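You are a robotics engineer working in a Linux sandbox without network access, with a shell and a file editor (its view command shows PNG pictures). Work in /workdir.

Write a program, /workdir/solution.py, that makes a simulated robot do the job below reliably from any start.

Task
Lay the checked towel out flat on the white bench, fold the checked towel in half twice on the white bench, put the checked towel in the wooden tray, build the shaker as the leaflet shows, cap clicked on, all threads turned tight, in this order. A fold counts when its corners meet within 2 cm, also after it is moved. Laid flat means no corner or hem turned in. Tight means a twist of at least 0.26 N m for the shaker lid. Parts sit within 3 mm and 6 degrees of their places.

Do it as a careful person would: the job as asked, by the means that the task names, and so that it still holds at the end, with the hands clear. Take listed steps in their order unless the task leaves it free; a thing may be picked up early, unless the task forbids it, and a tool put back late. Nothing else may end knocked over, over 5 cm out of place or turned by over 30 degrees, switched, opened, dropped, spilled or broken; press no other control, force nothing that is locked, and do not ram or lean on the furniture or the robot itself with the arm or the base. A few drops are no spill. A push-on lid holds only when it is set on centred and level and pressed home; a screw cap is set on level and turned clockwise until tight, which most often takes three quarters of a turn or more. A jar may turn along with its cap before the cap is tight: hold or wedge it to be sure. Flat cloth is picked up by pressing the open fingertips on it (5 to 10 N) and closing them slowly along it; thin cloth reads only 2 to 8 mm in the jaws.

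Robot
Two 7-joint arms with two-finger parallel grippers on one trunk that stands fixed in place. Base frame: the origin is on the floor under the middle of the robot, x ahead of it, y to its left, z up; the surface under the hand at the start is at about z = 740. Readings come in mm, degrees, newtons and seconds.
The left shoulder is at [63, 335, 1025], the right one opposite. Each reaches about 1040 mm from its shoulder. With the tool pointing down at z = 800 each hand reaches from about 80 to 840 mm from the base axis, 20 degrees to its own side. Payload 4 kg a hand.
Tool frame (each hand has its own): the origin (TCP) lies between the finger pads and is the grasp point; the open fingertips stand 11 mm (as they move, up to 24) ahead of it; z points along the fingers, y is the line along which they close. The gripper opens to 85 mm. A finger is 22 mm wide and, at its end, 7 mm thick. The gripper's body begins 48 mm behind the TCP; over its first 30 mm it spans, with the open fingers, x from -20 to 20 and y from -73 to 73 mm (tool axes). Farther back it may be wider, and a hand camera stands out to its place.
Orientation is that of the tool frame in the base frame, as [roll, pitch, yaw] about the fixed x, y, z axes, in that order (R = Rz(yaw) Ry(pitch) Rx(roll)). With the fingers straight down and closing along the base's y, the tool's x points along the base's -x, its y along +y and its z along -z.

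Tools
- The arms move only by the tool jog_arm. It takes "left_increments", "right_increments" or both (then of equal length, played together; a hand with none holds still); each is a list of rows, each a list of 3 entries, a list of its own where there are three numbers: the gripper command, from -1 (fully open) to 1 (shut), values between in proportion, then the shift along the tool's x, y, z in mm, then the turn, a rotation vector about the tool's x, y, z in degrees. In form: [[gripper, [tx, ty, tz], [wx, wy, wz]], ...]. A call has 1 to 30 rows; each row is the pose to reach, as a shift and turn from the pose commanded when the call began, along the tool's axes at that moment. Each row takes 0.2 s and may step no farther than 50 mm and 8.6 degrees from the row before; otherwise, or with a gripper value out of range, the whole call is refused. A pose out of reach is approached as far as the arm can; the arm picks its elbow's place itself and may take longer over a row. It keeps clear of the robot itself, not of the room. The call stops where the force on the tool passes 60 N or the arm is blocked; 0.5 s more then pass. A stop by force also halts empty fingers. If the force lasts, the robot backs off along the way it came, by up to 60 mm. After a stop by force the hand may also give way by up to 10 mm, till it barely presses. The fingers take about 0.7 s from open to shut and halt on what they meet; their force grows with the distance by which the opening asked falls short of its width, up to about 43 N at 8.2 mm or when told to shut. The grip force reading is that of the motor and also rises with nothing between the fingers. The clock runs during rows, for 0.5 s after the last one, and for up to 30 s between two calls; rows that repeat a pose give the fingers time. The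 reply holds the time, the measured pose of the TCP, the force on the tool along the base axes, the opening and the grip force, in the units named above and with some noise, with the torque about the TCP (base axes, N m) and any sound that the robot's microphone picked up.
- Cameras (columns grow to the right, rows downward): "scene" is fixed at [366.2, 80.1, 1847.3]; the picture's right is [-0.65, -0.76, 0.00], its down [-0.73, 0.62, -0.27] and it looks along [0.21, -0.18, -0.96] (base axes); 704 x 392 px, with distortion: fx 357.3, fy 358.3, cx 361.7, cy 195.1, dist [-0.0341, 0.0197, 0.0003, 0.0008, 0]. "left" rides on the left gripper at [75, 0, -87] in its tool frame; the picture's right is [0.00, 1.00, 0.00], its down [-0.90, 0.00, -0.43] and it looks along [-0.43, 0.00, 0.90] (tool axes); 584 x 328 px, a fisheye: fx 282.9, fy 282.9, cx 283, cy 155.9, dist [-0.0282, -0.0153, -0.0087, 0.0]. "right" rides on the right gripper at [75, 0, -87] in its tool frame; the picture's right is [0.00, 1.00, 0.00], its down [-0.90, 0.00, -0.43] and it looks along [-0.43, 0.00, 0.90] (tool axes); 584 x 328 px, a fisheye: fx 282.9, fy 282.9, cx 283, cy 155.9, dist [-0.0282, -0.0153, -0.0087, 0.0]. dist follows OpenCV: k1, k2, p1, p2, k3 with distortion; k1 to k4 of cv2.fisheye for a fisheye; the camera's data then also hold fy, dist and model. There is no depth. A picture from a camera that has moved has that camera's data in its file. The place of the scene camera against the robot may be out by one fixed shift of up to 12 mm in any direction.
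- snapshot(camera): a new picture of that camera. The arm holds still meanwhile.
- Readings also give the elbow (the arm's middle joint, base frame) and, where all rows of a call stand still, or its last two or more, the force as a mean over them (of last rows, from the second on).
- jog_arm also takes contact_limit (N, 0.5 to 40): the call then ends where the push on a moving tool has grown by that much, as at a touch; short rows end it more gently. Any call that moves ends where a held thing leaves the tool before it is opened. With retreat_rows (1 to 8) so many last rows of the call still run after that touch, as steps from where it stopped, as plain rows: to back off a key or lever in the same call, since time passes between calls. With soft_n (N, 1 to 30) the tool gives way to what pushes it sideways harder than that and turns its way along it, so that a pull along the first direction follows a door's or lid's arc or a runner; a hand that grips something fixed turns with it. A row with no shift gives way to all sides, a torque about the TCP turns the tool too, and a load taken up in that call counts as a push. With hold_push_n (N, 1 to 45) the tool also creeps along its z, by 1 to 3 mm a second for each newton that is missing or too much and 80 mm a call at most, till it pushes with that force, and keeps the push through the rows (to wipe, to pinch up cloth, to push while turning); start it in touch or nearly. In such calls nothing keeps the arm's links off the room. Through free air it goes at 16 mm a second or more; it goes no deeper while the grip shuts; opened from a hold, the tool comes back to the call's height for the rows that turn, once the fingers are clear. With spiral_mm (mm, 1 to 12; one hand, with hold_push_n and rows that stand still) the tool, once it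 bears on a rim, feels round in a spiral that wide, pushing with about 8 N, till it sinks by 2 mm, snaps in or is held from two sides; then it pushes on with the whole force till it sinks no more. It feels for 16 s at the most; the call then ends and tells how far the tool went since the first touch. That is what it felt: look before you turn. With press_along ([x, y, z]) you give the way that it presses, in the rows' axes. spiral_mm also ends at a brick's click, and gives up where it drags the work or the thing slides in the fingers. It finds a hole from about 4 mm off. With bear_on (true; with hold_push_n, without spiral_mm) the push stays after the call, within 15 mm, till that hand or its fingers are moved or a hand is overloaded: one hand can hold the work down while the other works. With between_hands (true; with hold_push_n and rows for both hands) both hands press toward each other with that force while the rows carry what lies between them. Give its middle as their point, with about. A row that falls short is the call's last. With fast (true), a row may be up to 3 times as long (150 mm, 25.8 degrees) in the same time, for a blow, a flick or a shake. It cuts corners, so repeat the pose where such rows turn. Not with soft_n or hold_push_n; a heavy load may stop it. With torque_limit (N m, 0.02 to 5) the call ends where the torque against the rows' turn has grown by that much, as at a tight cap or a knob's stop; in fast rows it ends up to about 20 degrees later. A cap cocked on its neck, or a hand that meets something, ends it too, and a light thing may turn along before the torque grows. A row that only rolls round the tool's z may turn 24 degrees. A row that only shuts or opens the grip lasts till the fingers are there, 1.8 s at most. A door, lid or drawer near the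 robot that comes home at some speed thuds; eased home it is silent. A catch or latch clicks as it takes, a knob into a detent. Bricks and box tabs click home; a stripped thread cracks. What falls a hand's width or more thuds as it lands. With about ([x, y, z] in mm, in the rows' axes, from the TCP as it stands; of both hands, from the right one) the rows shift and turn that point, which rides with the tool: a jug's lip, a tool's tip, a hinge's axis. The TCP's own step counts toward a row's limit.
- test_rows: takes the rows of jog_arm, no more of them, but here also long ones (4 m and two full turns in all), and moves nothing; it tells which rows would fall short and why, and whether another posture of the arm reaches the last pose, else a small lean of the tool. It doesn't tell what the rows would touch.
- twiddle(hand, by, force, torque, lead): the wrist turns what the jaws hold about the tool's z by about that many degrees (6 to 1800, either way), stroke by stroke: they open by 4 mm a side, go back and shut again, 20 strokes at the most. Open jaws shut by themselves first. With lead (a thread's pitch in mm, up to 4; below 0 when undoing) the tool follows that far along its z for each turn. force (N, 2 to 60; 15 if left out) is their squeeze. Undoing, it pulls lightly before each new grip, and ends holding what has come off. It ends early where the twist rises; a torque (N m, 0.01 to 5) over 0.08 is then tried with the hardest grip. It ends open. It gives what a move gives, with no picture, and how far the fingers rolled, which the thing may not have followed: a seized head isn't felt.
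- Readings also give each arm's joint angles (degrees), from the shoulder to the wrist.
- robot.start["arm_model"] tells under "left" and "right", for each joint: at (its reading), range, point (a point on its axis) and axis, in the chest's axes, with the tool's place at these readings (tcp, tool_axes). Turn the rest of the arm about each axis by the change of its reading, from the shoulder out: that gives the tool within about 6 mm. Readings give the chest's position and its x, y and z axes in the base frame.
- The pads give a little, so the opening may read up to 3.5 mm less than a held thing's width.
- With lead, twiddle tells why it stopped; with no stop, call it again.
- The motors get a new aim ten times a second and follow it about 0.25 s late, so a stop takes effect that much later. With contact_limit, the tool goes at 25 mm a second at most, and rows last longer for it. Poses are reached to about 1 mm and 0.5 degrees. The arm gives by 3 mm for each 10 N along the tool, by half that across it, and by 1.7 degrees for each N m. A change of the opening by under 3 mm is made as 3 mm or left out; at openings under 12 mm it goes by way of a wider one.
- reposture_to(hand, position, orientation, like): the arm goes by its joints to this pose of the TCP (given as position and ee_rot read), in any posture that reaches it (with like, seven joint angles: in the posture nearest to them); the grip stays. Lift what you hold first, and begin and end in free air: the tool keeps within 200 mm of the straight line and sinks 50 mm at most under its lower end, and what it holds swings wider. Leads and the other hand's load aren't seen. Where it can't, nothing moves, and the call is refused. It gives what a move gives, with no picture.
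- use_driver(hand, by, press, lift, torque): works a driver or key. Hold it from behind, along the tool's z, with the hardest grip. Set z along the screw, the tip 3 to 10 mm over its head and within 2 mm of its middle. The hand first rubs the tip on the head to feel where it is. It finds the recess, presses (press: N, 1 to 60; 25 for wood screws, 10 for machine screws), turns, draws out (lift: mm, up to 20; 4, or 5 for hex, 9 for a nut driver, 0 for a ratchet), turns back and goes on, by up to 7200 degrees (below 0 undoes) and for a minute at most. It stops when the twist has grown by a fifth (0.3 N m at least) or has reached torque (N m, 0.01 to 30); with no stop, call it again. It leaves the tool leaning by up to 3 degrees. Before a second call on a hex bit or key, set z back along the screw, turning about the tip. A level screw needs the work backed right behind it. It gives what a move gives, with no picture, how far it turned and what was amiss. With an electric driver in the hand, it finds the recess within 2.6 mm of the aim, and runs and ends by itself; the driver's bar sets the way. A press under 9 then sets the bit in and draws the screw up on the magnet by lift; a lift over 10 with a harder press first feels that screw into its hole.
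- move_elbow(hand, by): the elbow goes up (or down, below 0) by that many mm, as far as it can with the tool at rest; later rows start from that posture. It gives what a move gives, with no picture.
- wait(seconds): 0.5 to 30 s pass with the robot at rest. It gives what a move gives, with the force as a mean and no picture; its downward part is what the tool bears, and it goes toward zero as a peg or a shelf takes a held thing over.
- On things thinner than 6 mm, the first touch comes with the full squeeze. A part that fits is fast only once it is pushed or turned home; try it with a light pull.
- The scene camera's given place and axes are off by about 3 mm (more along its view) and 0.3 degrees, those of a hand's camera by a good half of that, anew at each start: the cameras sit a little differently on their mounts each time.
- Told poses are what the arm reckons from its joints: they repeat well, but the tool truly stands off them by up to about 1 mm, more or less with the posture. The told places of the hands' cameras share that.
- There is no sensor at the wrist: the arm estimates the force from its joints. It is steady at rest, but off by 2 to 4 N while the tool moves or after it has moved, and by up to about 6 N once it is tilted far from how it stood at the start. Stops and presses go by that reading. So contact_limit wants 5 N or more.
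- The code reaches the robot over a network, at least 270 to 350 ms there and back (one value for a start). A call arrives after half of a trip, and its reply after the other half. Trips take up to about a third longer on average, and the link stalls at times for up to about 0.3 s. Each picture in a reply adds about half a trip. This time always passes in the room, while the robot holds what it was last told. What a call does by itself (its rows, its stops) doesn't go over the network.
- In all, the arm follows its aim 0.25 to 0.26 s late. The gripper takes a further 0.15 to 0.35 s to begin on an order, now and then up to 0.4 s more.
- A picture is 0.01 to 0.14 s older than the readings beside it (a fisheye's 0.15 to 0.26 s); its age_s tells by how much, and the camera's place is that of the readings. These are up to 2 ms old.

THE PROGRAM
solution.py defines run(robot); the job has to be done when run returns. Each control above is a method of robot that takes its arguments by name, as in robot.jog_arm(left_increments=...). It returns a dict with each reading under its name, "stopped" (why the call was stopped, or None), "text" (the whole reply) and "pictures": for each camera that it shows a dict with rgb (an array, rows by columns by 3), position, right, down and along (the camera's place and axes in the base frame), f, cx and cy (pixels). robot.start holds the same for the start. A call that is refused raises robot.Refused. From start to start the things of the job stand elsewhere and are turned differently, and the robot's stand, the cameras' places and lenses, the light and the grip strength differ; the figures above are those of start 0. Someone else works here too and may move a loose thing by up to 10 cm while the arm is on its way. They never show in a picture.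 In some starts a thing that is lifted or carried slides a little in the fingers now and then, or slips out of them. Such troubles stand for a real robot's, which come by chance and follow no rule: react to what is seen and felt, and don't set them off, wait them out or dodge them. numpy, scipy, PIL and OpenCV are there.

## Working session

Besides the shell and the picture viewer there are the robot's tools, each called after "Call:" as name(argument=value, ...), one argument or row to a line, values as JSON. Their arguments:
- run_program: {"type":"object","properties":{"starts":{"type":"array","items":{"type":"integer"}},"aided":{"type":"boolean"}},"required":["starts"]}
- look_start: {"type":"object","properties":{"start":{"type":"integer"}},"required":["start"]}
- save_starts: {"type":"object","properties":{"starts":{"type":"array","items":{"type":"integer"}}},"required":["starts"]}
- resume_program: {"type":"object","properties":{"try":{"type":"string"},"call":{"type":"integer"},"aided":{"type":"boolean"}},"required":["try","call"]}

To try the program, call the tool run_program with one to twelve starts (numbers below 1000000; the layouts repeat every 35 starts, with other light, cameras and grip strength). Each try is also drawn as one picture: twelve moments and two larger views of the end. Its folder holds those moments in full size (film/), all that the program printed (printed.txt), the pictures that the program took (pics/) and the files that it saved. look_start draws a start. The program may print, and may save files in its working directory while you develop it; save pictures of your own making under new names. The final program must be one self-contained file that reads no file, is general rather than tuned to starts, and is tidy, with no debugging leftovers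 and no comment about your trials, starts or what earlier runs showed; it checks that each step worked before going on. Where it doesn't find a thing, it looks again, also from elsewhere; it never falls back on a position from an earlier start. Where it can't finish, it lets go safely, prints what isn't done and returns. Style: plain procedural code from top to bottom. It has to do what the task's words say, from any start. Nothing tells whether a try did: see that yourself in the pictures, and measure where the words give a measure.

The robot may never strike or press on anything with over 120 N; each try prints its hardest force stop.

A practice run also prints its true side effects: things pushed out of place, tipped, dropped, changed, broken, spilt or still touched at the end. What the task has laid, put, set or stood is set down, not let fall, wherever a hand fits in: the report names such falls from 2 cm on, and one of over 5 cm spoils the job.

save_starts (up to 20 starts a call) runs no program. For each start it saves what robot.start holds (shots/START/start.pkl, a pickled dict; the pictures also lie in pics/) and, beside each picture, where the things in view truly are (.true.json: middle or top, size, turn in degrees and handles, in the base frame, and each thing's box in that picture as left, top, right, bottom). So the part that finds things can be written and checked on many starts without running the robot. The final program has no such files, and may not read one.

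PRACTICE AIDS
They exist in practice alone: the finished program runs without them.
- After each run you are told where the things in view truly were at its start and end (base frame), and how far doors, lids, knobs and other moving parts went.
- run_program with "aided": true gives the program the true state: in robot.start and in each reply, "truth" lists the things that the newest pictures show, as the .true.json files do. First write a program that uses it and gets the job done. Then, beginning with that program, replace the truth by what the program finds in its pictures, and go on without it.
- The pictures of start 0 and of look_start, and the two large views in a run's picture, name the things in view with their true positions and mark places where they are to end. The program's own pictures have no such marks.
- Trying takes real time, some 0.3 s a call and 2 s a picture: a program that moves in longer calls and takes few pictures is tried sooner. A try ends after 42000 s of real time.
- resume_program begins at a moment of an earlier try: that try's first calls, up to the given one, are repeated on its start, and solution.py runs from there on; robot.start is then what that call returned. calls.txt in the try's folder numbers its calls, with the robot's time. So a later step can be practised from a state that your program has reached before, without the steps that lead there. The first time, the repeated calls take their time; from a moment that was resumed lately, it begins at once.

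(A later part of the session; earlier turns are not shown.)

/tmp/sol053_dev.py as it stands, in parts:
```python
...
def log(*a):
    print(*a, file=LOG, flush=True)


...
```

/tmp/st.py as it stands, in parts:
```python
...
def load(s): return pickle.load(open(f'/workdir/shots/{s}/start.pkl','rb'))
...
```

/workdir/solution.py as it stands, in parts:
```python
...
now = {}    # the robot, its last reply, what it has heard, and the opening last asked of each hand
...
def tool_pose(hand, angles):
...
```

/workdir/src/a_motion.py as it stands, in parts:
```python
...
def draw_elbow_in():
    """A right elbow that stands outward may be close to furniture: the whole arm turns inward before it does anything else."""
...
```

View /tmp/v.png

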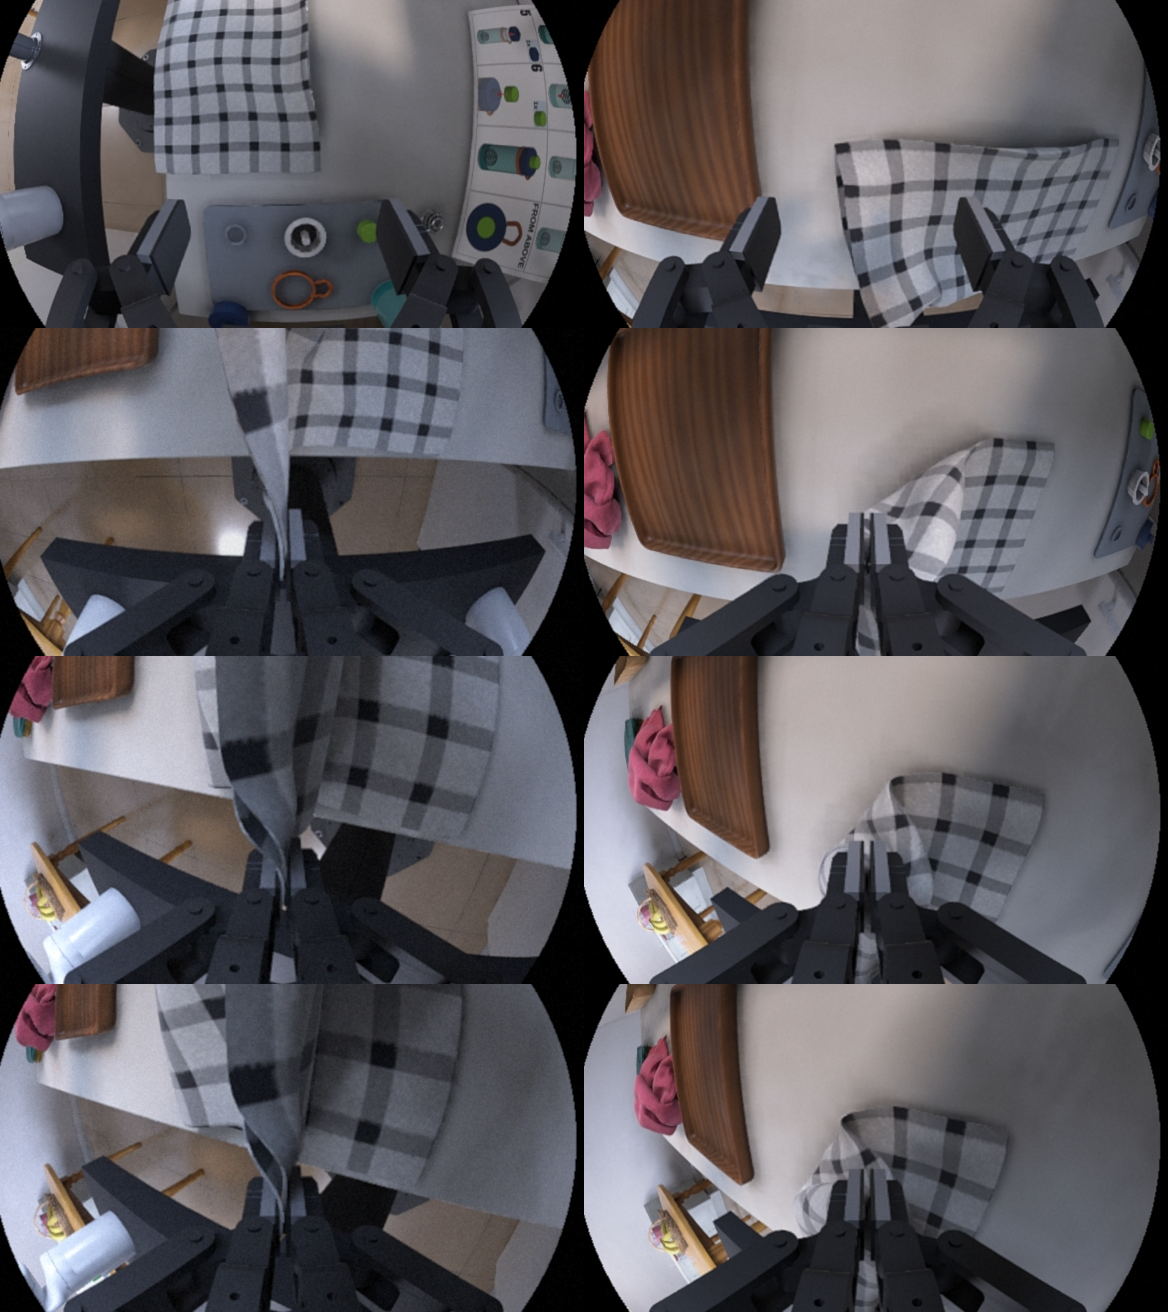

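```bash
cd /workdir; python3 - <<'E'
import json,glob,numpy as np,cv2,os
def tcp(f):
    d=json.load(open(f)); 
    R=np.array([d['right'],d['down'],d['along']]).T
    C=np.array([[0,1,0],[-.9,0,-.43],[-.43,0,.9]]).T
    r=R@np.linalg.inv(C); p=np.array(d['position'])-r@[75,0,-87]
    return p+24*r[:,2]
for s in (1160,1161,1167):
    run=glob.glob(f'runs/05[45]_start{s}')[0]
    fs=sorted(glob.glob(run+'/pics/*.json'))
    print(s,[(os.path.basename(f)[:5],tcp(f).round().astype(int).tolist()) for f in fs if 'scene' not in f and 95<int(os.path.basename(f)[:3])<140])
E
sed -n '/^def clamp/,/^def /p' src/*.py; ls runs/054_start1160/pics | grep png | tr '\n' ' '
```

```text
1160 [('106_r', [585, 2, 835]), ('116_l', [401, -8, 870]), ('117_r', [612, 11, 869]), ('122_l', [417, -85, 803]), ('123_r', [625, -86, 841]), ('125_l', [417, -104, 776]), ('126_r', [623, -130, 811]), ('128_l', [418, -119, 761]), ('130_l', [418, -125, 755]), ('137_r', [547, -79, 946])]
1161 [('102_r', [527, 50, 836]), ('116_l', [343, 38, 870]), ('117_r', [555, 56, 869]), ('121_l', [340, -34, 802]), ('122_r', [549, -55, 842]), ('124_l', [341, -64, 777]), ('125_r', [549, -87, 812]), ('128_l', [341, -80, 761]), ('130_l', [341, -83, 754]), ('137_r', [474, -43, 946]), ('139_l', [568, 194, 996])]
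1167 [('107_l', [344, 41, 870]), ('108_r', [560, 56, 867]), ('113_l', [340, -33, 802]), ('114_r', [551, -55, 841]), ('116_l', [340, -62, 777]), ('117_r', [552, -89, 812]), ('119_l', [340, -78, 762]), ('121_l', [340, -84, 754]), ('128_r', [470, -47, 946]), ('131_l', [599, 146, 997]), ('136_l', [335, -94, 853]), ('138_l', [335, -94, 853])]
def clamp(hands):
    """Shuts the fingers with their full force, which they only reach once they are off the bench."""
    play({hand: [here(hand, 6), here(hand, 6, 3 * UP), here(hand, 0, 3 * UP), here(hand, 0, 3 * UP)] for hand in hands})
    for _ in range(3):
        weak = [hand for hand in hands if now["reply"][hand + "_finger_force"] < 19]
        if weak:
            play({hand: [here(hand, gap(hand) + 4, UP), here(hand, 0, UP), here(hand, 0, UP)] for hand in weak})


def pinch(spots, opening):
000_left.png 000_right.png 000_scene.png 002_left.png 006_left.png 007_right.png 009_left.png 010_right.png 017_right.png 020_right.png 030_left.png 040_left.png 041_right.png 056_left.png 057_right.png 073_left.png 074_right.png 088_left.png 089_right.png 106_right.png 116_left.png 117_right.png 122_left.png 123_right.png 125_left.png 126_right.png 128_left.png 130_left.png 137_right.png 140_left.png 144_left.png 147_left.png 149_left.png 151_left.png 167_left.png 170_right.png 174_right.png 176_right.png 186_right.png 194_right.png 206_right.png 219_right.png 223_right.png 236_right.png 247_right.png 262_right.png 273_right.png 
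```

```bash
cd /workdir; python3 - <<'E'
import cv2,numpy as np
a=[cv2.imread(f'/workdir/runs/055_start1167/pics/{n}.png') for n in('108_right','114_right','117_right','128_right')]
cv2.imwrite('/tmp/v.png',np.vstack([np.hstack(a[i:i+2]) for i in (0,2)]))
E
grep -h "\->\|>> scoop" runs/05[0-3]*/log.txt | awk '{print $3}' | sort -n | uniq -c | tr '\n' ';'; for f in runs/05[0-3]*/log.txt; do echo -n "$(grep -c 'scoop/clamp' $f):$(grep '>> scoop' $f | awk '{print $3}' | tr '\n' ',') "; done
```

```text
      2 1.9;      1 2.0;      2 2.2;      7 2.3;     17 2.4;      1 2.5;      1 2.9;      1 3.2;      1 3.6;      1 3.9;      1 4.4;      1 4.5;      1 5.7;      2 6.5;      1 7.6;      1 12.0;0: 0: 0: 0: 0: 0: 0: 0: 0: 0: 1:4.5, 1:2.4, 2:2.4, 1:3.2, 3:1.9, 2:2.3, 1:2.4, 1:2.3, 1:2.4, 3:2.4, 2:2.4, 1:4.4, 1:2.0, 1:1.9, 2:2.4, 1:2.3, 2:2.4, 2:7.6,2.3, 2:2.4, 3:2.4, 2:2.9, 1:2.4, 1:2.2, 1:2.2, 10:6.5,12.0,6.5,5.7,3.9, 3:2.3, 3:2.5, 1:3.6, 1:2.4, 1:2.4, 1:2.4, 2:2.4, 3:2.4, 1:2.4, 3:2.3, 1:2.3, 
```

View /tmp/v.png

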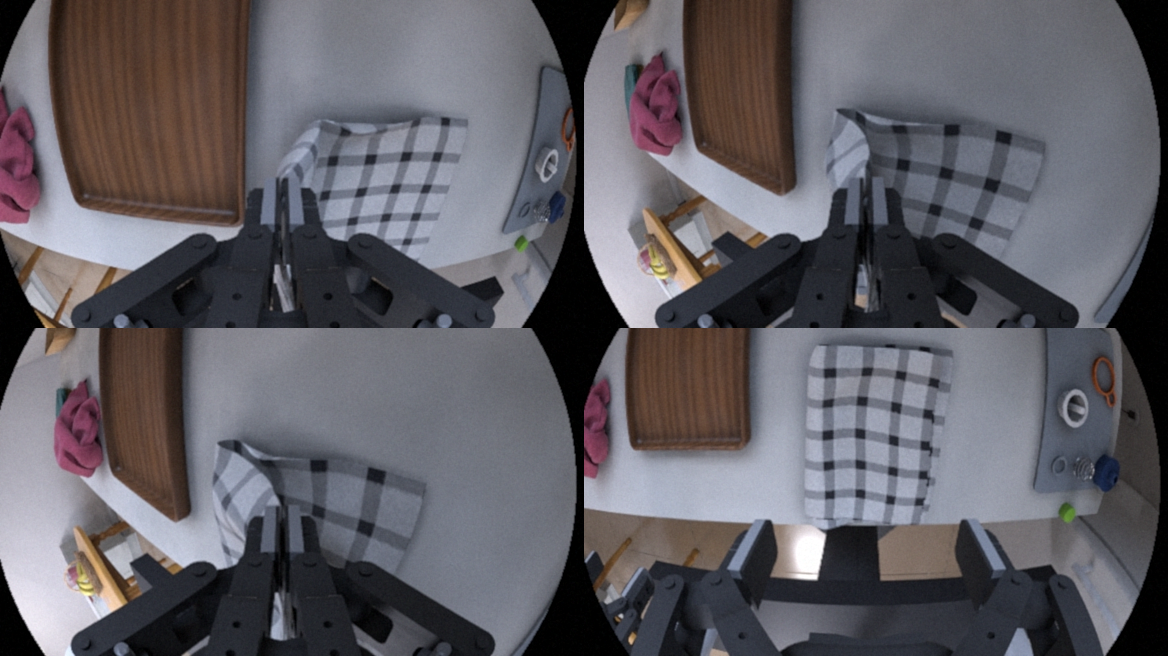

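```bash
cd /workdir; python3 - <<'E'
import glob,re,ast,numpy as np,itertools
out=[]
for f in sorted(glob.glob('runs/04[4-9]*/log.txt')+glob.glob('runs/05*/log.txt')):
    L=open(f).read().split('\n')
    P=[l for l in L if 'TW packet' in l]
    if not P: continue
    c=np.array(ast.literal_eval(re.search(r'\[\[.*\]\]',P[0])[0]))
    o,z=map(float,P[0].split()[-2:])
    d=max(np.linalg.norm(a-b) for a,b in itertools.combinations(c,2))
    E=[l for l in L if 'TW end' in l]
    de=None
    if E:
        c=np.array(ast.literal_eval(re.search(r'\[\[.*\]\]',E[0])[0]));de=round(max(np.linalg.norm(a-b) for a,b in itertools.combinations(c,2)))
    sc=[l.split()[-1] for l in L if '>> scoop' in l]
    out.append((o,z,round(d),de,f.split('/')[1],sc,len(P)))
out.sort()
print(len(out))
for o in out[:8]: print(o)
print(sorted(o[1] for o in out))
print([o for o in out if o[1]>772])
print([(o[4],o[2],o[3]) for o in out if o[4]>='050' and max(o[2],o[3] or 0)>16])
E
sed -n '/^def side_line/,/^def /p;/^def end_check/,/^def /p' src/b_eyes.py
```

```text
82
(0.26, 768.0, 11, 11, '053_start1143', ['6.5', '12.0', '6.5', '5.7', '3.9'], 1)
(0.26, 768.0, 21, 24, '051_start1123', ['3.2'], 1)
(0.26, 769.0, 11, 9, '047_start4', ['11.6', '2.4'], 1)
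(0.26, 769.0, 14, 10, '044_start1115', ['2.8'], 1)
(0.26, 770.0, 15, 13, '052_start1132', ['1.9'], 1)
(0.26, 770.0, 16, 14, '044_start1119', ['2.5'], 1)
(0.26, 770.0, 17, 10, '051_start1126', ['2.4'], 1)
(0.26, 777.0, 6, 8, '047_start12', ['2.7'], 1)
[762.0, 764.0, 764.0, 764.0, 765.0, 765.0, 765.0, 765.0, 765.0, 766.0, 766.0, 766.0, 766.0, 766.0, 766.0, 767.0, 768.0, 768.0, 768.0, 768.0, 768.0, 768.0, 769.0, 769.0, 769.0, 769.0, 769.0, 769.0, 769.0, 769.0, 769.0, 769.0, 769.0, 769.0, 770.0, 770.0, 770.0, 770.0, 770.0, 770.0, 770.0, 770.0, 770.0, 770.0, 770.0, 770.0, 770.0, 770.0, 770.0, 771.0, 771.0, 771.0, 771.0, 771.0, 771.0, 771.0, 771.0, 771.0, 771.0, 771.0, 771.0, 771.0, 771.0, 771.0, 771.0, 771.0, 772.0, 772.0, 772.0, 772.0, 772.0, 773.0, 776.0, 776.0, 777.0, 777.0, 778.0, 779.0, 781.0, 782.0, 784.0, 786.0]
[(0.26, 777.0, 6, 8, '047_start12', ['2.7'], 1), (0.26, 777.0, 16, 17, '044_start1107', ['2.9'], 1), (0.26, 778.0, 13, 10, '044_start1087', ['3.2'], 1), (0.26, 781.0, 199, 243, '046_start27', ['2.9'], 1), (0.27, 773.0, 10, 7, '053_start1150', ['2.4'], 1), (0.27, 776.0, 14, 16, '053_start1146', ['3.6'], 1), (0.27, 776.0, 20, 24, '044_start1088', ['2.4'], 1), (0.27, 779.0, 11, 14, '047_start6', ['2.7'], 1), (0.27, 782.0, 13, 17, '044_start1103', ['2.8'], 2), (0.27, 784.0, 35, 29, '047_start13', ['2.4'], 1), (0.27, 786.0, 15, 13, '048_start34', ['2.8'], 1)]
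[('051_start1123', 21, 24), ('051_start1126', 17, 10), ('052_start1140', 15, 17), ('052_start1133', 18, 17), ('053_start1154', 14, 17), ('052_start1129', 17, 15)]
def end_check(pic, guess, along, across, slack=6):
    """The square near guess that lies farthest along and across."""
    dots = [p for p in dark_checks(pic, TOP + 4) if np.linalg.norm(p - guess) < 125]
    paired = [p for p in dots if np.linalg.norm(p - guess) < 75
              and any(abs(np.linalg.norm(p - q) - PITCH) < slack and (p - q) @ along > 30 for q in dots)]
    return max(paired, key=lambda p: p @ (along + across), default=None)


def stripes_end(pic, start, along, outward):
def side_line(pic, start, along, outward):
    """How far outward from start the thin dark line of the towel's side runs, seen from close by."""
    offsets, best = np.arange(-20, 24, 0.5), (0, 0)
    for slope in np.arange(-0.2, 0.21, 0.04):
        points = np.array([[np.r_[start + along * k + outward * (s + slope * k), TOP + 3] for s in offsets] for k in np.arange(0, 50, 1.5)])
        grey = np.log(sample(pic, points).mean(-1) + 0.05)
        inner, middle, outer = grey[:, :-8], grey[:, 4:-4], grey[:, 8:]
        like = np.clip(np.minimum(inner, outer) - middle, -0.1, 0.1) + 0.3 * np.clip(outer - inner, -0.2, 0.2)
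        score = np.nansum(like, 0) / np.maximum(np.isfinite(like).sum(0), 10)
        best = max(best, (score.max(), offsets[4 + score.argmax()]))
    return best[1]


def checks_shift(pics, place, expected):
```

```bash
cd /workdir; sed -i '/if attempt == 1 and FORCE: continue  #dev/d' src/c_towel.py; cat > src/variants.py <<'E'
CAP = 420
TOWEL_ONLY = True
VARIANTS = {}
FORCE = 1
E
python3 build.py dev; python3 /tmp/names.py | grep -v unused; python3 -c "import ast;ast.parse(open('solution.py').read())"; python3 - <<'E'
import sys; sys.path.insert(0,'/workdir'); sys.path.insert(0,'/tmp')
import os; os.chdir('/tmp')
import solution as S, st, numpy as np
class R: pass
for s in (1168,1170,2129,2220,3044,1149,2127,3023,3040,1177,3025,3028,3037,3019):
    d=st.load(s); r=R(); r.start=d; r.Refused=KeyError
    def rep(**k): print(s,np.round(k['position']),np.round(k['orientation']),np.round(k['like']),'fk err',np.round(S.tool_pose('right',k['like'])[0]-k['position'])); return d
    def el(**k): print('   elbow'); return d
    r.reposture_to=rep; r.move_elbow=el; d['stopped']=None
    S.now.update(robot=r,reply=d,heard=''); S.draw_elbow_in()
E
```

```text
UNDEF cap_trial CAPS
1976 lines, longest 5734
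1168 [ 279.  -83. 1140.] [-180.    0. -145.] [163. -33.  71.  88.  32. 102. 127.] fk err [3. 3. 0.]
   elbow
1170 [ 613. -574. 1022.] [-180.    0. -145.] [  -3.   52.   64.   47.  -46.  100. -100.] fk err [3. 3. 0.]
2129 [ 479. -547. 1103.] [-180.    0. -157.] [   6.   29.   60.   70.  -25.   94. -109.] fk err [ 2.  2. -1.]
2220 [ 610. -584. 1023.] [-180.    0. -145.] [ -3.  54.  73.  47. -52. 103. -97.] fk err [ 2.  2. -0.]
3044 [ 450. -596. 1093.] [-180.   -0. -164.] [  6.  38.  83.  72. -39. 100. -97.] fk err [1. 1. 0.]
1149 [ 362.  -80. 1100.] [ 180.    0. -145.] [ -0.  19. -56.  82.  15.  87. 160.] fk err [3. 3. 0.]
2127 [ 279. -100. 1141.] [-180.    0. -145.] [140. -11.  81.  90.  11.  92. 156.] fk err [ 2.  3. -0.]
   elbow
3023 [ 363.  -97. 1116.] [ 180.    0. -145.] [-13.  33. -90.  81.  34.  97. 143.] fk err [ 2.  3. -0.]
3040 [ 363.  -95. 1074.] [ 180.    0. -145.] [-14.  32. -85.  88.  32.  89. 144.] fk err [ 2.  3. -0.]
1177 [ 394.  -97. 1048.] [-180.    0. -145.] [-12.  46. -96.  88.  46.  96. 134.] fk err [ 3.  2. -0.]
3025 [ 280.  -89. 1135.] [ 180.    0. -145.] [158. -28.  74.  90.  28.  98. 133.] fk err [ 2.  3. -1.]
   elbow
3028 [ 278.  -71. 1106.] [ 180.   -0. -145.] [-11.  17. -79.  90.  16.  87. 147.] fk err [ 3.  3. -0.]
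3037 [ 341.  -71. 1144.] [-180.    0. -159.] [  7.  14. -48.  77.  11.  93. 148.] fk err [2. 1. 0.]
```

Call:
run_program(
  starts=[1168,1170,2129,2220,3044,1149,2127,3023,3040,1169,3025,3028],
  aided=true,
)

```text
start 1168: the program ran to its end; ended at 328 s after 143 calls; force stops 0; side effects: none; picture: runs/061_start1168/film.png
truly, at the start (base frame, mm): checked towel middle [504.0, -120.0, 743.0], its own corners [[297.0, 43.0, 744.0], [536.0, -129.0, 743.0], [673.0, -298.0, 741.0], [438.0, -103.0, 742.0]], 57% lying open; white bench top [630.0, 210.0, 740.0], turned -90.0 degrees; linen tray top [523.0, 216.0, 746.0], turned -93.0 degrees; shaker bottle middle [707.0, -437.0, 769.0], turned 82.0 degrees; wire mixing ball middle [370.0, -318.0, 768.0], turned -90.0 degrees; strainer middle [630.0, -366.0, 759.0], turned 91.0 degrees; carry ring middle [458.0, -402.0, 752.0], turned -90.0 degrees; shaker lid middle [362.0, -402.0, 767.0], turned -90.0 degrees; spout cap middle [296.0, -473.0, 750.0], turned -153.0 degrees; grey draining board middle [460.0, -360.0, 746.0], turned -90.0 degrees; wooden tray middle [523.0, 216.0, 752.0], turned -93.0 degrees
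truly, at the end (base frame, mm): checked towel middle [526.0, 205.0, 752.0], its own corners [[411.0, 152.0, 751.0], [407.0, 152.0, 747.0], [407.0, 149.0, 748.0], [414.0, 150.0, 750.0]], 27% lying open; white bench top [630.0, 210.0, 740.0], turned -90.0 degrees; linen tray top [523.0, 216.0, 746.0], turned -93.0 degrees; shaker bottle middle [707.0, -436.0, 768.0], turned 81.0 degrees; wire mixing ball middle [370.0, -318.0, 768.0], turned -90.0 degrees; strainer middle [630.0, -366.0, 759.0], turned 91.0 degrees; carry ring middle [458.0, -402.0, 752.0], turned -90.0 degrees; shaker lid middle [362.0, -402.0, 767.0], turned -90.0 degrees; spout cap middle [296.0, -473.0, 750.0], turned -153.0 degrees; wooden tray middle [523.0, 216.0, 752.0], turned -93.0 degrees; grey draining board middle [460.0, -360.0, 746.0], turned -90.0 degrees; shaker leaflet middle [847.0, -210.0, 873.0], turned -94.0 degrees; pink t-shirt middle [471.0, 483.0, 773.0], its own corners (two of the hem, then the upper outer ends) [[466.0, 485.0, 768.0], [470.0, 457.0, 741.0], [489.0, 532.0, 741.0], [515.0, 384.0, 741.0]], the middle of its top edge [543.0, 473.0, 742.0], 18% lying open

start 1170: the program ran to its end; ended at 420 s after 173 calls; force stops 0; side effects: checked towel is still touched; picture: runs/061_start1170/film.png
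truly, at the start (base frame, mm): checked towel middle [604.0, -170.0, 743.0], its own corners [[397.0, -7.0, 744.0], [636.0, -179.0, 743.0], [773.0, -348.0, 741.0], [538.0, -153.0, 742.0]], 57% lying open; white bench top [730.0, 160.0, 740.0], turned -90.0 degrees; linen tray top [640.0, 185.0, 746.0], turned -77.0 degrees; shaker bottle middle [650.0, -448.0, 823.0], turned -90.0 degrees; wire mixing ball middle [756.0, -411.0, 759.0], turned -92.0 degrees; strainer middle [560.0, -368.0, 767.0], turned -90.0 degrees; carry ring middle [558.0, -452.0, 752.0], turned -90.0 degrees; shaker lid middle [444.0, -499.0, 764.0], turned -94.0 degrees; spout cap middle [645.0, -368.0, 758.0], turned -90.0 degrees
truly, at the end (base frame, mm): checked towel middle [472.0, -105.0, 747.0], its own corners [[373.0, -171.0, 764.0], [363.0, -159.0, 765.0], [363.0, -165.0, 768.0], [373.0, -175.0, 759.0]], 26% lying open; white bench top [730.0, 160.0, 740.0], turned -90.0 degrees; linen tray top [640.0, 185.0, 746.0], turned -77.0 degrees; shaker bottle middle [650.0, -448.0, 823.0], turned -90.0 degrees; wire mixing ball middle [756.0, -411.0, 759.0], turned -92.0 degrees; strainer middle [560.0, -368.0, 767.0], turned -90.0 degrees; carry ring middle [558.0, -452.0, 752.0], turned -90.0 degrees; shaker lid middle [444.0, -499.0, 764.0], turned -94.0 degrees; spout cap middle [645.0, -368.0, 758.0], turned -90.0 degrees; grey draining board middle [560.0, -410.0, 746.0], turned -90.0 degrees; wooden tray middle [640.0, 185.0, 752.0], turned -77.0 degrees; shaker leaflet middle [941.0, -279.0, 873.0], turned -92.0 degrees

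start 2129: the program ran to its end; ended at 343 s after 154 calls; force stops 0; side effects: none; picture: runs/061_start2129/film.png
truly, at the start (base frame, mm): checked towel middle [604.0, -70.0, 743.0], its own corners [[397.0, 93.0, 744.0], [636.0, -79.0, 743.0], [773.0, -248.0, 741.0], [538.0, -53.0, 742.0]], 57% lying open; white bench top [730.0, 260.0, 740.0], turned -90.0 degrees; linen tray top [630.0, 257.0, 746.0], turned -111.0 degrees; shaker bottle middle [789.0, -308.0, 798.0], turned 90.0 degrees; wire mixing ball middle [428.0, -280.0, 767.0], turned 150.0 degrees; strainer middle [560.0, -268.0, 767.0], turned -90.0 degrees; carry ring middle [558.0, -352.0, 752.0], turned -90.0 degrees; shaker lid middle [465.0, -398.0, 766.0], turned 96.0 degrees; spout cap middle [810.0, -362.0, 750.0], turned -10.0 degrees; freezer door middle [-8.0, -548.0, 1265.0], turned to 0.0 degrees (shut 0.0, open 112.0); wooden tray middle [630.0, 257.0, 752.0], turned -111.0 degrees
truly, at the end (base frame, mm): checked towel middle [630.0, 272.0, 750.0], its own corners [[499.0, 264.0, 754.0], [502.0, 253.0, 747.0], [503.0, 252.0, 749.0], [499.0, 251.0, 750.0]], 28% lying open; white bench top [730.0, 260.0, 740.0], turned -90.0 degrees; linen tray top [636.0, 274.0, 746.0], turned -112.0 degrees; shaker bottle middle [789.0, -308.0, 798.0], turned 90.0 degrees; wire mixing ball middle [428.0, -280.0, 767.0], turned 150.0 degrees; strainer middle [560.0, -268.0, 767.0], turned -90.0 degrees; carry ring middle [558.0, -352.0, 752.0], turned -90.0 degrees; shaker lid middle [465.0, -398.0, 766.0], turned 96.0 degrees; spout cap middle [810.0, -362.0, 750.0], turned -10.0 degrees; wooden tray middle [636.0, 274.0, 752.0], turned -112.0 degrees; grey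 draining board middle [560.0, -310.0, 746.0], turned -90.0 degrees; pink t-shirt middle [571.0, 533.0, 773.0], its own corners (two of the hem, then the upper outer ends) [[566.0, 534.0, 768.0], [570.0, 507.0, 741.0], [589.0, 582.0, 741.0], [615.0, 434.0, 741.0]], the middle of its top edge [643.0, 523.0, 742.0], 18% lying open; shaker leaflet middle [946.0, -109.0, 873.0], turned -95.0 degrees
truly, parts that move: freezer door turns from 0 (shut) to 112 (open) degrees: 0 at the start, 0 to 0 on the way, 0 at the end

start 2220: the program ran to its end; ended at 354 s after 157 calls; force stops 0; side effects: none; picture: runs/061_start2220/film.png
truly, at the start (base frame, mm): checked towel middle [604.0, -170.0, 743.0], its own corners [[397.0, -7.0, 744.0], [636.0, -179.0, 743.0], [773.0, -348.0, 741.0], [538.0, -153.0, 742.0]], 57% lying open; white bench top [730.0, 160.0, 740.0], turned -90.0 degrees; linen tray top [640.0, 185.0, 746.0], turned -77.0 degrees; shaker bottle middle [650.0, -448.0, 823.0], turned -90.0 degrees; wire mixing ball middle [756.0, -411.0, 759.0], turned -92.0 degrees; strainer middle [560.0, -368.0, 767.0], turned -90.0 degrees; carry ring middle [558.0, -452.0, 752.0], turned -90.0 degrees; shaker lid middle [444.0, -499.0, 764.0], turned -94.0 degrees; spout cap middle [645.0, -368.0, 758.0], turned -90.0 degrees
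truly, at the end (base frame, mm): checked towel middle [645.0, 167.0, 751.0], its own corners [[540.0, 83.0, 752.0], [551.0, 86.0, 747.0], [551.0, 82.0, 748.0], [552.0, 84.0, 750.0]], 27% lying open; white bench top [730.0, 160.0, 740.0], turned -90.0 degrees; linen tray top [640.0, 185.0, 746.0], turned -77.0 degrees; shaker bottle middle [650.0, -448.0, 823.0], turned -90.0 degrees; wire mixing ball middle [756.0, -411.0, 759.0], turned -92.0 degrees; strainer middle [560.0, -368.0, 767.0], turned -90.0 degrees; carry ring middle [558.0, -452.0, 752.0], turned -90.0 degrees; shaker lid middle [444.0, -499.0, 764.0], turned -94.0 degrees; spout cap middle [645.0, -368.0, 758.0], turned -90.0 degrees; wooden tray middle [640.0, 185.0, 752.0], turned -77.0 degrees; grey draining board middle [560.0, -410.0, 746.0], turned -90.0 degrees; shaker leaflet middle [942.0, -278.0, 873.0], turned -92.0 degrees; pink t-shirt middle [571.0, 433.0, 773.0], its own corners (two of the hem, then the upper outer ends) [[566.0, 434.0, 768.0], [570.0, 407.0, 741.0], [589.0, 482.0, 741.0], [615.0, 334.0, 741.0]], the middle of its top edge [643.0, 423.0, 742.0], 18% lying open

start 3044: the program ran to its end; ended at 344 s after 153 calls; force stops 0; side effects: none; picture: runs/061_start3044/film.png
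truly, at the start (base frame, mm): checked towel middle [604.0, -70.0, 743.0], its own corners [[397.0, 93.0, 744.0], [636.0, -79.0, 743.0], [773.0, -248.0, 741.0], [538.0, -53.0, 742.0]], 57% lying open; white bench top [730.0, 260.0, 740.0], turned -90.0 degrees; linen tray top [663.0, 295.0, 746.0], turned -90.0 degrees; shaker bottle middle [677.0, -331.0, 823.0], turned 180.0 degrees; wire mixing ball middle [470.0, -268.0, 768.0], turned -90.0 degrees; strainer middle [560.0, -268.0, 767.0], turned -90.0 degrees; carry ring middle [533.0, -394.0, 751.0], turned -104.0 degrees; shaker lid middle [422.0, -365.0, 765.0], turned -90.0 degrees; wooden tray middle [663.0, 295.0, 752.0], turned -90.0 degrees; freezer door middle [-8.0, -548.0, 1265.0], turned to 0.0 degrees (shut 0.0, open 112.0)
truly, at the end (base frame, mm): checked towel middle [663.0, 290.0, 751.0], its own corners [[545.0, 237.0, 752.0], [551.0, 224.0, 750.0], [548.0, 227.0, 751.0], [549.0, 225.0, 752.0]], 27% lying open; white bench top [730.0, 260.0, 740.0], turned -90.0 degrees; linen tray top [663.0, 295.0, 746.0], turned -90.0 degrees; shaker bottle middle [677.0, -331.0, 823.0], turned 180.0 degrees; wire mixing ball middle [470.0, -268.0, 768.0], turned -90.0 degrees; strainer middle [560.0, -268.0, 767.0], turned -90.0 degrees; carry ring middle [533.0, -394.0, 751.0], turned -104.0 degrees; shaker lid middle [422.0, -365.0, 765.0], turned -90.0 degrees; spout cap middle [726.0, -392.0, 750.0], turned -20.0 degrees; wooden tray middle [663.0, 295.0, 752.0], turned -90.0 degrees; grey draining board middle [560.0, -310.0, 746.0], turned -90.0 degrees; shaker leaflet middle [941.0, -196.0, 873.0], turned -90.0 degrees; pink t-shirt middle [571.0, 533.0, 773.0], its own corners (two of the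 hem, then the upper outer ends) [[566.0, 534.0, 768.0], [570.0, 507.0, 741.0], [589.0, 582.0, 741.0], [615.0, 434.0, 741.0]], the middle of its top edge [643.0, 523.0, 742.0], 18% lying open
truly, parts that move: freezer door turns from 0 (shut) to 112 (open) degrees: 0 at the start, 0 to 0 on the way, 0 at the end

start 1149: the program ran to its end; ended at 338 s after 149 calls; force stops 0; side effects: none; picture: runs/061_start1149/film.png
truly, at the start (base frame, mm): checked towel middle [604.0, -70.0, 743.0], its own corners [[397.0, 93.0, 744.0], [636.0, -79.0, 743.0], [773.0, -248.0, 741.0], [538.0, -53.0, 742.0]], 57% lying open; white bench top [730.0, 260.0, 740.0], turned -90.0 degrees; linen tray top [630.0, 257.0, 746.0], turned -111.0 degrees; shaker bottle middle [789.0, -308.0, 798.0], turned 90.0 degrees; wire mixing ball middle [428.0, -280.0, 767.0], turned 150.0 degrees; strainer middle [560.0, -268.0, 767.0], turned -90.0 degrees; carry ring middle [558.0, -352.0, 752.0], turned -90.0 degrees; shaker lid middle [465.0, -398.0, 766.0], turned 96.0 degrees; spout cap middle [810.0, -362.0, 750.0], turned -10.0 degrees; grey draining board middle [560.0, -310.0, 746.0], turned -90.0 degrees; wooden tray middle [630.0, 257.0, 752.0], turned -111.0 degrees
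truly, at the end (base frame, mm): checked towel middle [638.0, 250.0, 750.0], its own corners [[509.0, 237.0, 752.0], [513.0, 233.0, 747.0], [510.0, 237.0, 748.0], [507.0, 231.0, 749.0]], 27% lying open; white bench top [730.0, 260.0, 740.0], turned -90.0 degrees; linen tray top [634.0, 266.0, 746.0], turned -111.0 degrees; shaker bottle middle [789.0, -308.0, 798.0], turned 90.0 degrees; wire mixing ball middle [429.0, -282.0, 767.0], turned 148.0 degrees; strainer middle [562.0, -275.0, 767.0], turned -91.0 degrees; carry ring middle [557.0, -358.0, 752.0], turned -92.0 degrees; shaker lid middle [462.0, -401.0, 766.0], turned 95.0 degrees; spout cap middle [810.0, -362.0, 750.0], turned -10.0 degrees; wooden tray middle [634.0, 266.0, 752.0], turned -111.0 degrees; grey draining board middle [560.0, -316.0, 746.0], turned -92.0 degrees; shaker leaflet middle [946.0, -109.0, 873.0], turned -95.0 degrees; pink t-shirt middle [571.0, 533.0, 773.0], its own corners (two of the hem, then the upper outer ends) [[566.0, 534.0, 768.0], [570.0, 507.0, 741.0], [589.0, 582.0, 741.0], [615.0, 434.0, 741.0]], the middle of its top edge [643.0, 523.0, 742.0], 18% lying open

start 2127: the program ran to its end; ended at 321 s after 137 calls; force stops 0; side effects: none; picture: runs/061_start2127/film.png
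truly, at the start (base frame, mm): checked towel middle [604.0, -70.0, 743.0], its own corners [[397.0, 93.0, 744.0], [636.0, -79.0, 743.0], [773.0, -248.0, 741.0], [538.0, -53.0, 742.0]], 57% lying open; white bench top [730.0, 260.0, 740.0], turned -90.0 degrees; linen tray top [641.0, 288.0, 746.0], turned -82.0 degrees; shaker bottle middle [646.0, -350.0, 823.0], turned -88.0 degrees; wire mixing ball middle [464.0, -275.0, 768.0], turned -88.0 degrees; strainer middle [554.0, -272.0, 767.0], turned -88.0 degrees; carry ring middle [555.0, -356.0, 752.0], turned -88.0 degrees; shaker lid middle [404.0, -349.0, 764.0], turned 65.0 degrees; spout cap middle [828.0, -359.0, 750.0], turned -16.0 degrees; grey draining board middle [555.0, -314.0, 746.0], turned -88.0 degrees
truly, at the end (base frame, mm): checked towel middle [645.0, 272.0, 750.0], its own corners [[533.0, 201.0, 751.0], [540.0, 195.0, 748.0], [543.0, 194.0, 749.0], [544.0, 186.0, 751.0]], 29% lying open; white bench top [730.0, 260.0, 740.0], turned -90.0 degrees; linen tray top [641.0, 288.0, 746.0], turned -82.0 degrees; shaker bottle middle [646.0, -350.0, 823.0], turned -88.0 degrees; wire mixing ball middle [464.0, -275.0, 768.0], turned -88.0 degrees; strainer middle [554.0, -272.0, 767.0], turned -88.0 degrees; carry ring middle [555.0, -356.0, 752.0], turned -88.0 degrees; shaker lid middle [404.0, -349.0, 764.0], turned 65.0 degrees; spout cap middle [828.0, -359.0, 750.0], turned -16.0 degrees; wooden tray middle [641.0, 288.0, 752.0], turned -82.0 degrees; grey draining board middle [555.0, -314.0, 746.0], turned -88.0 degrees; pink t-shirt middle [571.0, 533.0, 773.0], its own corners (two of the hem, then the upper outer ends) [[566.0, 534.0, 768.0], [570.0, 507.0, 741.0], [589.0,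 582.0, 741.0], [615.0, 434.0, 741.0]], the middle of its top edge [643.0, 523.0, 742.0], 18% lying open; shaker leaflet middle [946.0, -88.0, 873.0], turned -92.0 degrees

start 3023: the program ran to its end; ended at 344 s after 148 calls; force stops 0; side effects: none; picture: runs/061_start3023/film.png
truly, at the start (base frame, mm): checked towel middle [504.0, -120.0, 743.0], its own corners [[297.0, 43.0, 744.0], [536.0, -129.0, 743.0], [673.0, -298.0, 741.0], [438.0, -103.0, 742.0]], 57% lying open; white bench top [630.0, 210.0, 740.0], turned -90.0 degrees; linen tray top [523.0, 216.0, 746.0], turned -93.0 degrees; shaker bottle middle [707.0, -437.0, 769.0], turned 82.0 degrees; wire mixing ball middle [370.0, -318.0, 768.0], turned -90.0 degrees; strainer middle [630.0, -366.0, 759.0], turned 91.0 degrees; carry ring middle [458.0, -402.0, 752.0], turned -90.0 degrees; shaker lid middle [362.0, -402.0, 767.0], turned -90.0 degrees; spout cap middle [296.0, -473.0, 750.0], turned -153.0 degrees; grey draining board middle [460.0, -360.0, 746.0], turned -90.0 degrees; wooden tray middle [523.0, 216.0, 752.0], turned -93.0 degrees
truly, at the end (base frame, mm): checked towel middle [522.0, 211.0, 750.0], its own corners [[401.0, 166.0, 753.0], [410.0, 150.0, 747.0], [408.0, 151.0, 748.0], [402.0, 156.0, 748.0]], 28% lying open; white bench top [630.0, 210.0, 740.0], turned -90.0 degrees; linen tray top [523.0, 216.0, 746.0], turned -93.0 degrees; shaker bottle middle [707.0, -436.0, 768.0], turned 81.0 degrees; wire mixing ball middle [370.0, -318.0, 768.0], turned -90.0 degrees; strainer middle [630.0, -366.0, 759.0], turned 91.0 degrees; carry ring middle [458.0, -402.0, 752.0], turned -90.0 degrees; shaker lid middle [362.0, -402.0, 767.0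], turned -90.0 degrees; spout cap middle [296.0, -473.0, 750.0], turned -153.0 degrees; wooden tray middle [523.0, 216.0, 752.0], turned -93.0 degrees; grey draining board middle [460.0, -360.0, 746.0], turned -90.0 degrees; shaker leaflet middle [845.0, -210.0, 873.0], turned -94.0 degrees; pink t-shirt middle [471.0, 483.0, 773.0], its own corners (two of the hem, then the upper outer ends) [[466.0, 485.0, 768.0], [470.0, 457.0, 741.0], [489.0, 532.0, 741.0], [515.0, 384.0, 741.0]], the middle of its top edge [543.0, 473.0, 742.0], 18% lying open

start 3040: the program ran to its end; ended at 371 s after 162 calls; force stops 0; side effects: none; picture: runs/061_start3040/film.png
truly, at the start (base frame, mm): checked towel middle [454.0, -120.0, 743.0], its own corners [[247.0, 43.0, 744.0], [486.0, -129.0, 743.0], [623.0, -298.0, 741.0], [388.0, -103.0, 742.0]], 57% lying open; white bench top [580.0, 210.0, 740.0], turned -90.0 degrees; linen tray top [418.0, 215.0, 746.0], turned -101.0 degrees; shaker bottle middle [499.0, -418.0, 823.0], turned -95.0 degrees; wire mixing ball middle [321.0, -233.0, 759.0], turned -136.0 degrees; strainer middle [584.0, -320.0, 759.0], turned -178.0 degrees; carry ring middle [415.0, -433.0, 752.0], turned -176.0 degrees; shaker lid middle [312.0, -402.0, 767.0], turned -90.0 degrees; spout cap middle [394.0, -337.0, 758.0], turned 34.0 degrees; grey draining board middle [410.0, -360.0, 746.0], turned -90.0 degrees; shaker leaflet middle [756.0, -185.0, 873.0], turned -90.0 degrees; wooden tray middle [418.0, 215.0, 752.0], turned -101.0 degrees
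truly, at the end (base frame, mm): checked towel middle [408.0, 213.0, 752.0], its own corners [[276.0, 187.0, 752.0], [291.0, 170.0, 747.0], [292.0, 167.0, 748.0], [278.0, 172.0, 751.0]], 28% lying open; white bench top [580.0, 210.0, 740.0], turned -90.0 degrees; linen tray top [418.0, 215.0, 746.0], turned -101.0 degrees; shaker bottle middle [499.0, -418.0, 823.0], turned -95.0 degrees; wire mixing ball middle [455.0, -320.0, 767.0], turned -136.0 degrees; strainer middle [584.0, -320.0, 759.0], turned -178.0 degrees; carry ring middle [415.0, -433.0, 752.0], turned -176.0 degrees; shaker lid middle [312.0, -402.0, 767.0], turned -90.0 degrees; spout cap middle [394.0, -337.0, 758.0], turned 34.0 degrees; wooden tray middle [418.0, 215.0, 752.0], turned -101.0 degrees; grey draining board middle [410.0, -360.0, 746.0], turned -90.0 degrees; shaker leaflet middle [787.0, -186.0, 873.0], turned -90.0 degrees; pink t-shirt middle [421.0, 483.0, 773.0], its own corners (two of the hem, then the upper outer ends) [[416.0, 485.0, 768.0], [420.0, 457.0, 741.0], [439.0, 532.0, 741.0], [465.0, 384.0, 741.0]], the middle of its top edge [493.0, 473.0, 742.0], 18% lying open

start 1169: the program ran to its end; ended at 326 s after 148 calls; force stops 0; side effects: none; picture: runs/061_start1169/film.png
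truly, at the start (base frame, mm): checked towel middle [504.0, -120.0, 743.0], its own corners [[297.0, 43.0, 744.0], [536.0, -129.0, 743.0], [673.0, -298.0, 741.0], [438.0, -103.0, 742.0]], 57% lying open; white bench top [630.0, 210.0, 740.0], turned -90.0 degrees; linen tray top [490.0, 222.0, 746.0], turned -84.0 degrees; shaker bottle middle [681.0, -453.0, 815.0], turned 141.0 degrees; wire mixing ball middle [370.0, -318.0, 768.0], turned -90.0 degrees; strainer middle [460.0, -318.0, 767.0], turned -90.0 degrees; carry ring middle [693.0, -360.0, 744.0], turned 85.0 degrees; shaker lid middle [309.0, -379.0, 764.0], turned -1.0 degrees; spout cap middle [363.0, -466.0, 750.0], turned 48.0 degrees; grey draining board middle [460.0, -360.0, 746.0], turned -90.0 degrees; wooden tray middle [490.0, 222.0, 752.0], turned -84.0 degrees
truly, at the end (base frame, mm): checked towel middle [489.0, 213.0, 750.0], its own corners [[376.0, 150.0, 754.0], [385.0, 136.0, 747.0], [385.0, 138.0, 749.0], [379.0, 139.0, 750.0]], 28% lying open; white bench top [630.0, 210.0, 740.0], turned -90.0 degrees; linen tray top [490.0, 222.0, 746.0], turned -84.0 degrees; shaker bottle middle [681.0, -453.0, 815.0], turned 141.0 degrees; wire mixing ball middle [370.0, -318.0, 768.0], turned -90.0 degrees; strainer middle [460.0, -318.0, 767.0], turned -90.0 degrees; carry ring middle [693.0, -360.0, 744.0], turned 85.0 degrees; shaker lid middle [309.0, -379.0, 764.0], turned -1.0 degrees; spout cap middle [363.0, -466.0, 750.0], turned 48.0 degrees; wooden tray middle [490.0, 222.0, 752.0], turned -84.0 degrees; grey draining board middle [460.0, -360.0, 746.0], turned -90.0 degrees; pink t-shirt middle [471.0, 483.0, 773.0], its own corners (two of the hem, then the upper outer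 ends) [[466.0, 485.0, 768.0], [470.0, 457.0, 741.0], [489.0, 532.0, 741.0], [515.0, 384.0, 741.0]], the middle of its top edge [543.0, 473.0, 742.0], 18% lying open; shaker leaflet middle [861.0, -235.0, 873.0], turned -88.0 degrees

start 3025: the program ran to its end; ended at 356 s after 170 calls; force stops 0; side effects: none; picture: runs/061_start3025/film.png
truly, at the start (base frame, mm): checked towel middle [604.0, -170.0, 743.0], its own corners [[397.0, -7.0, 744.0], [636.0, -179.0, 743.0], [773.0, -348.0, 741.0], [538.0, -153.0, 742.0]], 57% lying open; white bench top [730.0, 160.0, 740.0], turned -90.0 degrees; linen tray top [640.0, 185.0, 746.0], turned -77.0 degrees; shaker bottle middle [650.0, -448.0, 823.0], turned -90.0 degrees; wire mixing ball middle [756.0, -411.0, 759.0], turned -92.0 degrees; strainer middle [560.0, -368.0, 767.0], turned -90.0 degrees; carry ring middle [558.0, -452.0, 752.0], turned -90.0 degrees; shaker lid middle [444.0, -499.0, 764.0], turned -94.0 degrees; spout cap middle [645.0, -368.0, 758.0], turned -90.0 degrees; wooden tray middle [640.0, 185.0, 752.0], turned -77.0 degrees
truly, at the end (base frame, mm): checked towel middle [637.0, 165.0, 751.0], its own corners [[541.0, 79.0, 751.0], [539.0, 84.0, 747.0], [541.0, 84.0, 749.0], [545.0, 70.0, 748.0]], 27% lying open; white bench top [730.0, 160.0, 740.0], turned -90.0 degrees; linen tray top [640.0, 185.0, 746.0], turned -77.0 degrees; shaker bottle middle [650.0, -448.0, 823.0], turned -90.0 degrees; wire mixing ball middle [756.0, -411.0, 759.0], turned -92.0 degrees; strainer middle [560.0, -368.0, 767.0], turned -90.0 degrees; carry ring middle [558.0, -452.0, 752.0], turned -90.0 degrees; shaker lid middle [444.0, -499.0, 764.0], turned -94.0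 degrees; spout cap middle [645.0, -368.0, 758.0], turned -90.0 degrees; wooden tray middle [640.0, 185.0, 752.0], turned -77.0 degrees; grey draining board middle [560.0, -410.0, 746.0], turned -90.0 degrees; shaker leaflet middle [942.0, -278.0, 873.0], turned -92.0 degrees; pink t-shirt middle [571.0, 433.0, 773.0], its own corners (two of the hem, then the upper outer ends) [[566.0, 434.0, 768.0], [570.0, 407.0, 741.0], [589.0, 482.0, 741.0], [615.0, 334.0, 741.0]], the middle of its top edge [643.0, 423.0, 742.0], 18% lying open

start 3028: the program ran to its end; ended at 334 s after 150 calls; force stops 0; side effects: none; picture: runs/061_start3028/film.png
truly, at the start (base frame, mm): checked towel middle [604.0, -70.0, 743.0], its own corners [[397.0, 93.0, 744.0], [636.0, -79.0, 743.0], [773.0, -248.0, 741.0], [538.0, -53.0, 742.0]], 57% lying open; white bench top [730.0, 260.0, 740.0], turned -90.0 degrees; linen tray top [584.0, 286.0, 746.0], turned -75.0 degrees; shaker bottle middle [748.0, -337.0, 815.0], turned -87.0 degrees; wire mixing ball middle [468.0, -169.0, 759.0], turned 126.0 degrees; strainer middle [562.0, -280.0, 767.0], turned -90.0 degrees; carry ring middle [591.0, -378.0, 752.0], turned -31.0 degrees; shaker lid middle [450.0, -410.0, 764.0], turned 130.0 degrees; spout cap middle [647.0, -280.0, 758.0], turned -90.0 degrees; grey draining board middle [562.0, -322.0, 746.0], turned -90.0 degrees; wooden tray middle [584.0, 286.0, 752.0], turned -75.0 degrees
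truly, at the end (base frame, mm): checked towel middle [592.0, 274.0, 751.0], its own corners [[507.0, 182.0, 755.0], [491.0, 186.0, 747.0], [495.0, 182.0, 748.0], [517.0, 176.0, 750.0]], 28% lying open; white bench top [730.0, 260.0, 740.0], turned -90.0 degrees; linen tray top [584.0, 286.0, 746.0], turned -75.0 degrees; shaker bottle middle [748.0, -337.0, 815.0], turned -87.0 degrees; wire mixing ball middle [507.0, -345.0, 767.0], turned 126.0 degrees; strainer middle [562.0, -280.0, 767.0], turned -90.0 degrees; carry ring middle [591.0, -378.0, 752.0], turned -31.0 degrees; shaker lid middle [450.0, -410.0, 764.0], turned 130.0 degrees; spout cap middle [647.0, -280.0, 758.0], turned -90.0 degrees; wooden tray middle [584.0, 286.0, 752.0], turned -75.0 degrees; grey draining board middle [562.0, -322.0, 746.0], turned -90.0 degrees; shaker leaflet middle [944.0, -147.0, 873.0], turned -89.0 degrees; pink t-shirt middle [571.0, 533.0, 773.0], its own corners (two of the hem, then the upper outer ends) [[566.0, 534.0, 768.0], [570.0, 507.0, 741.0], [589.0, 582.0, 741.0], [615.0, 434.0, 741.0]], the middle of its top edge [643.0, 523.0, 742.0], 18% lying open
```

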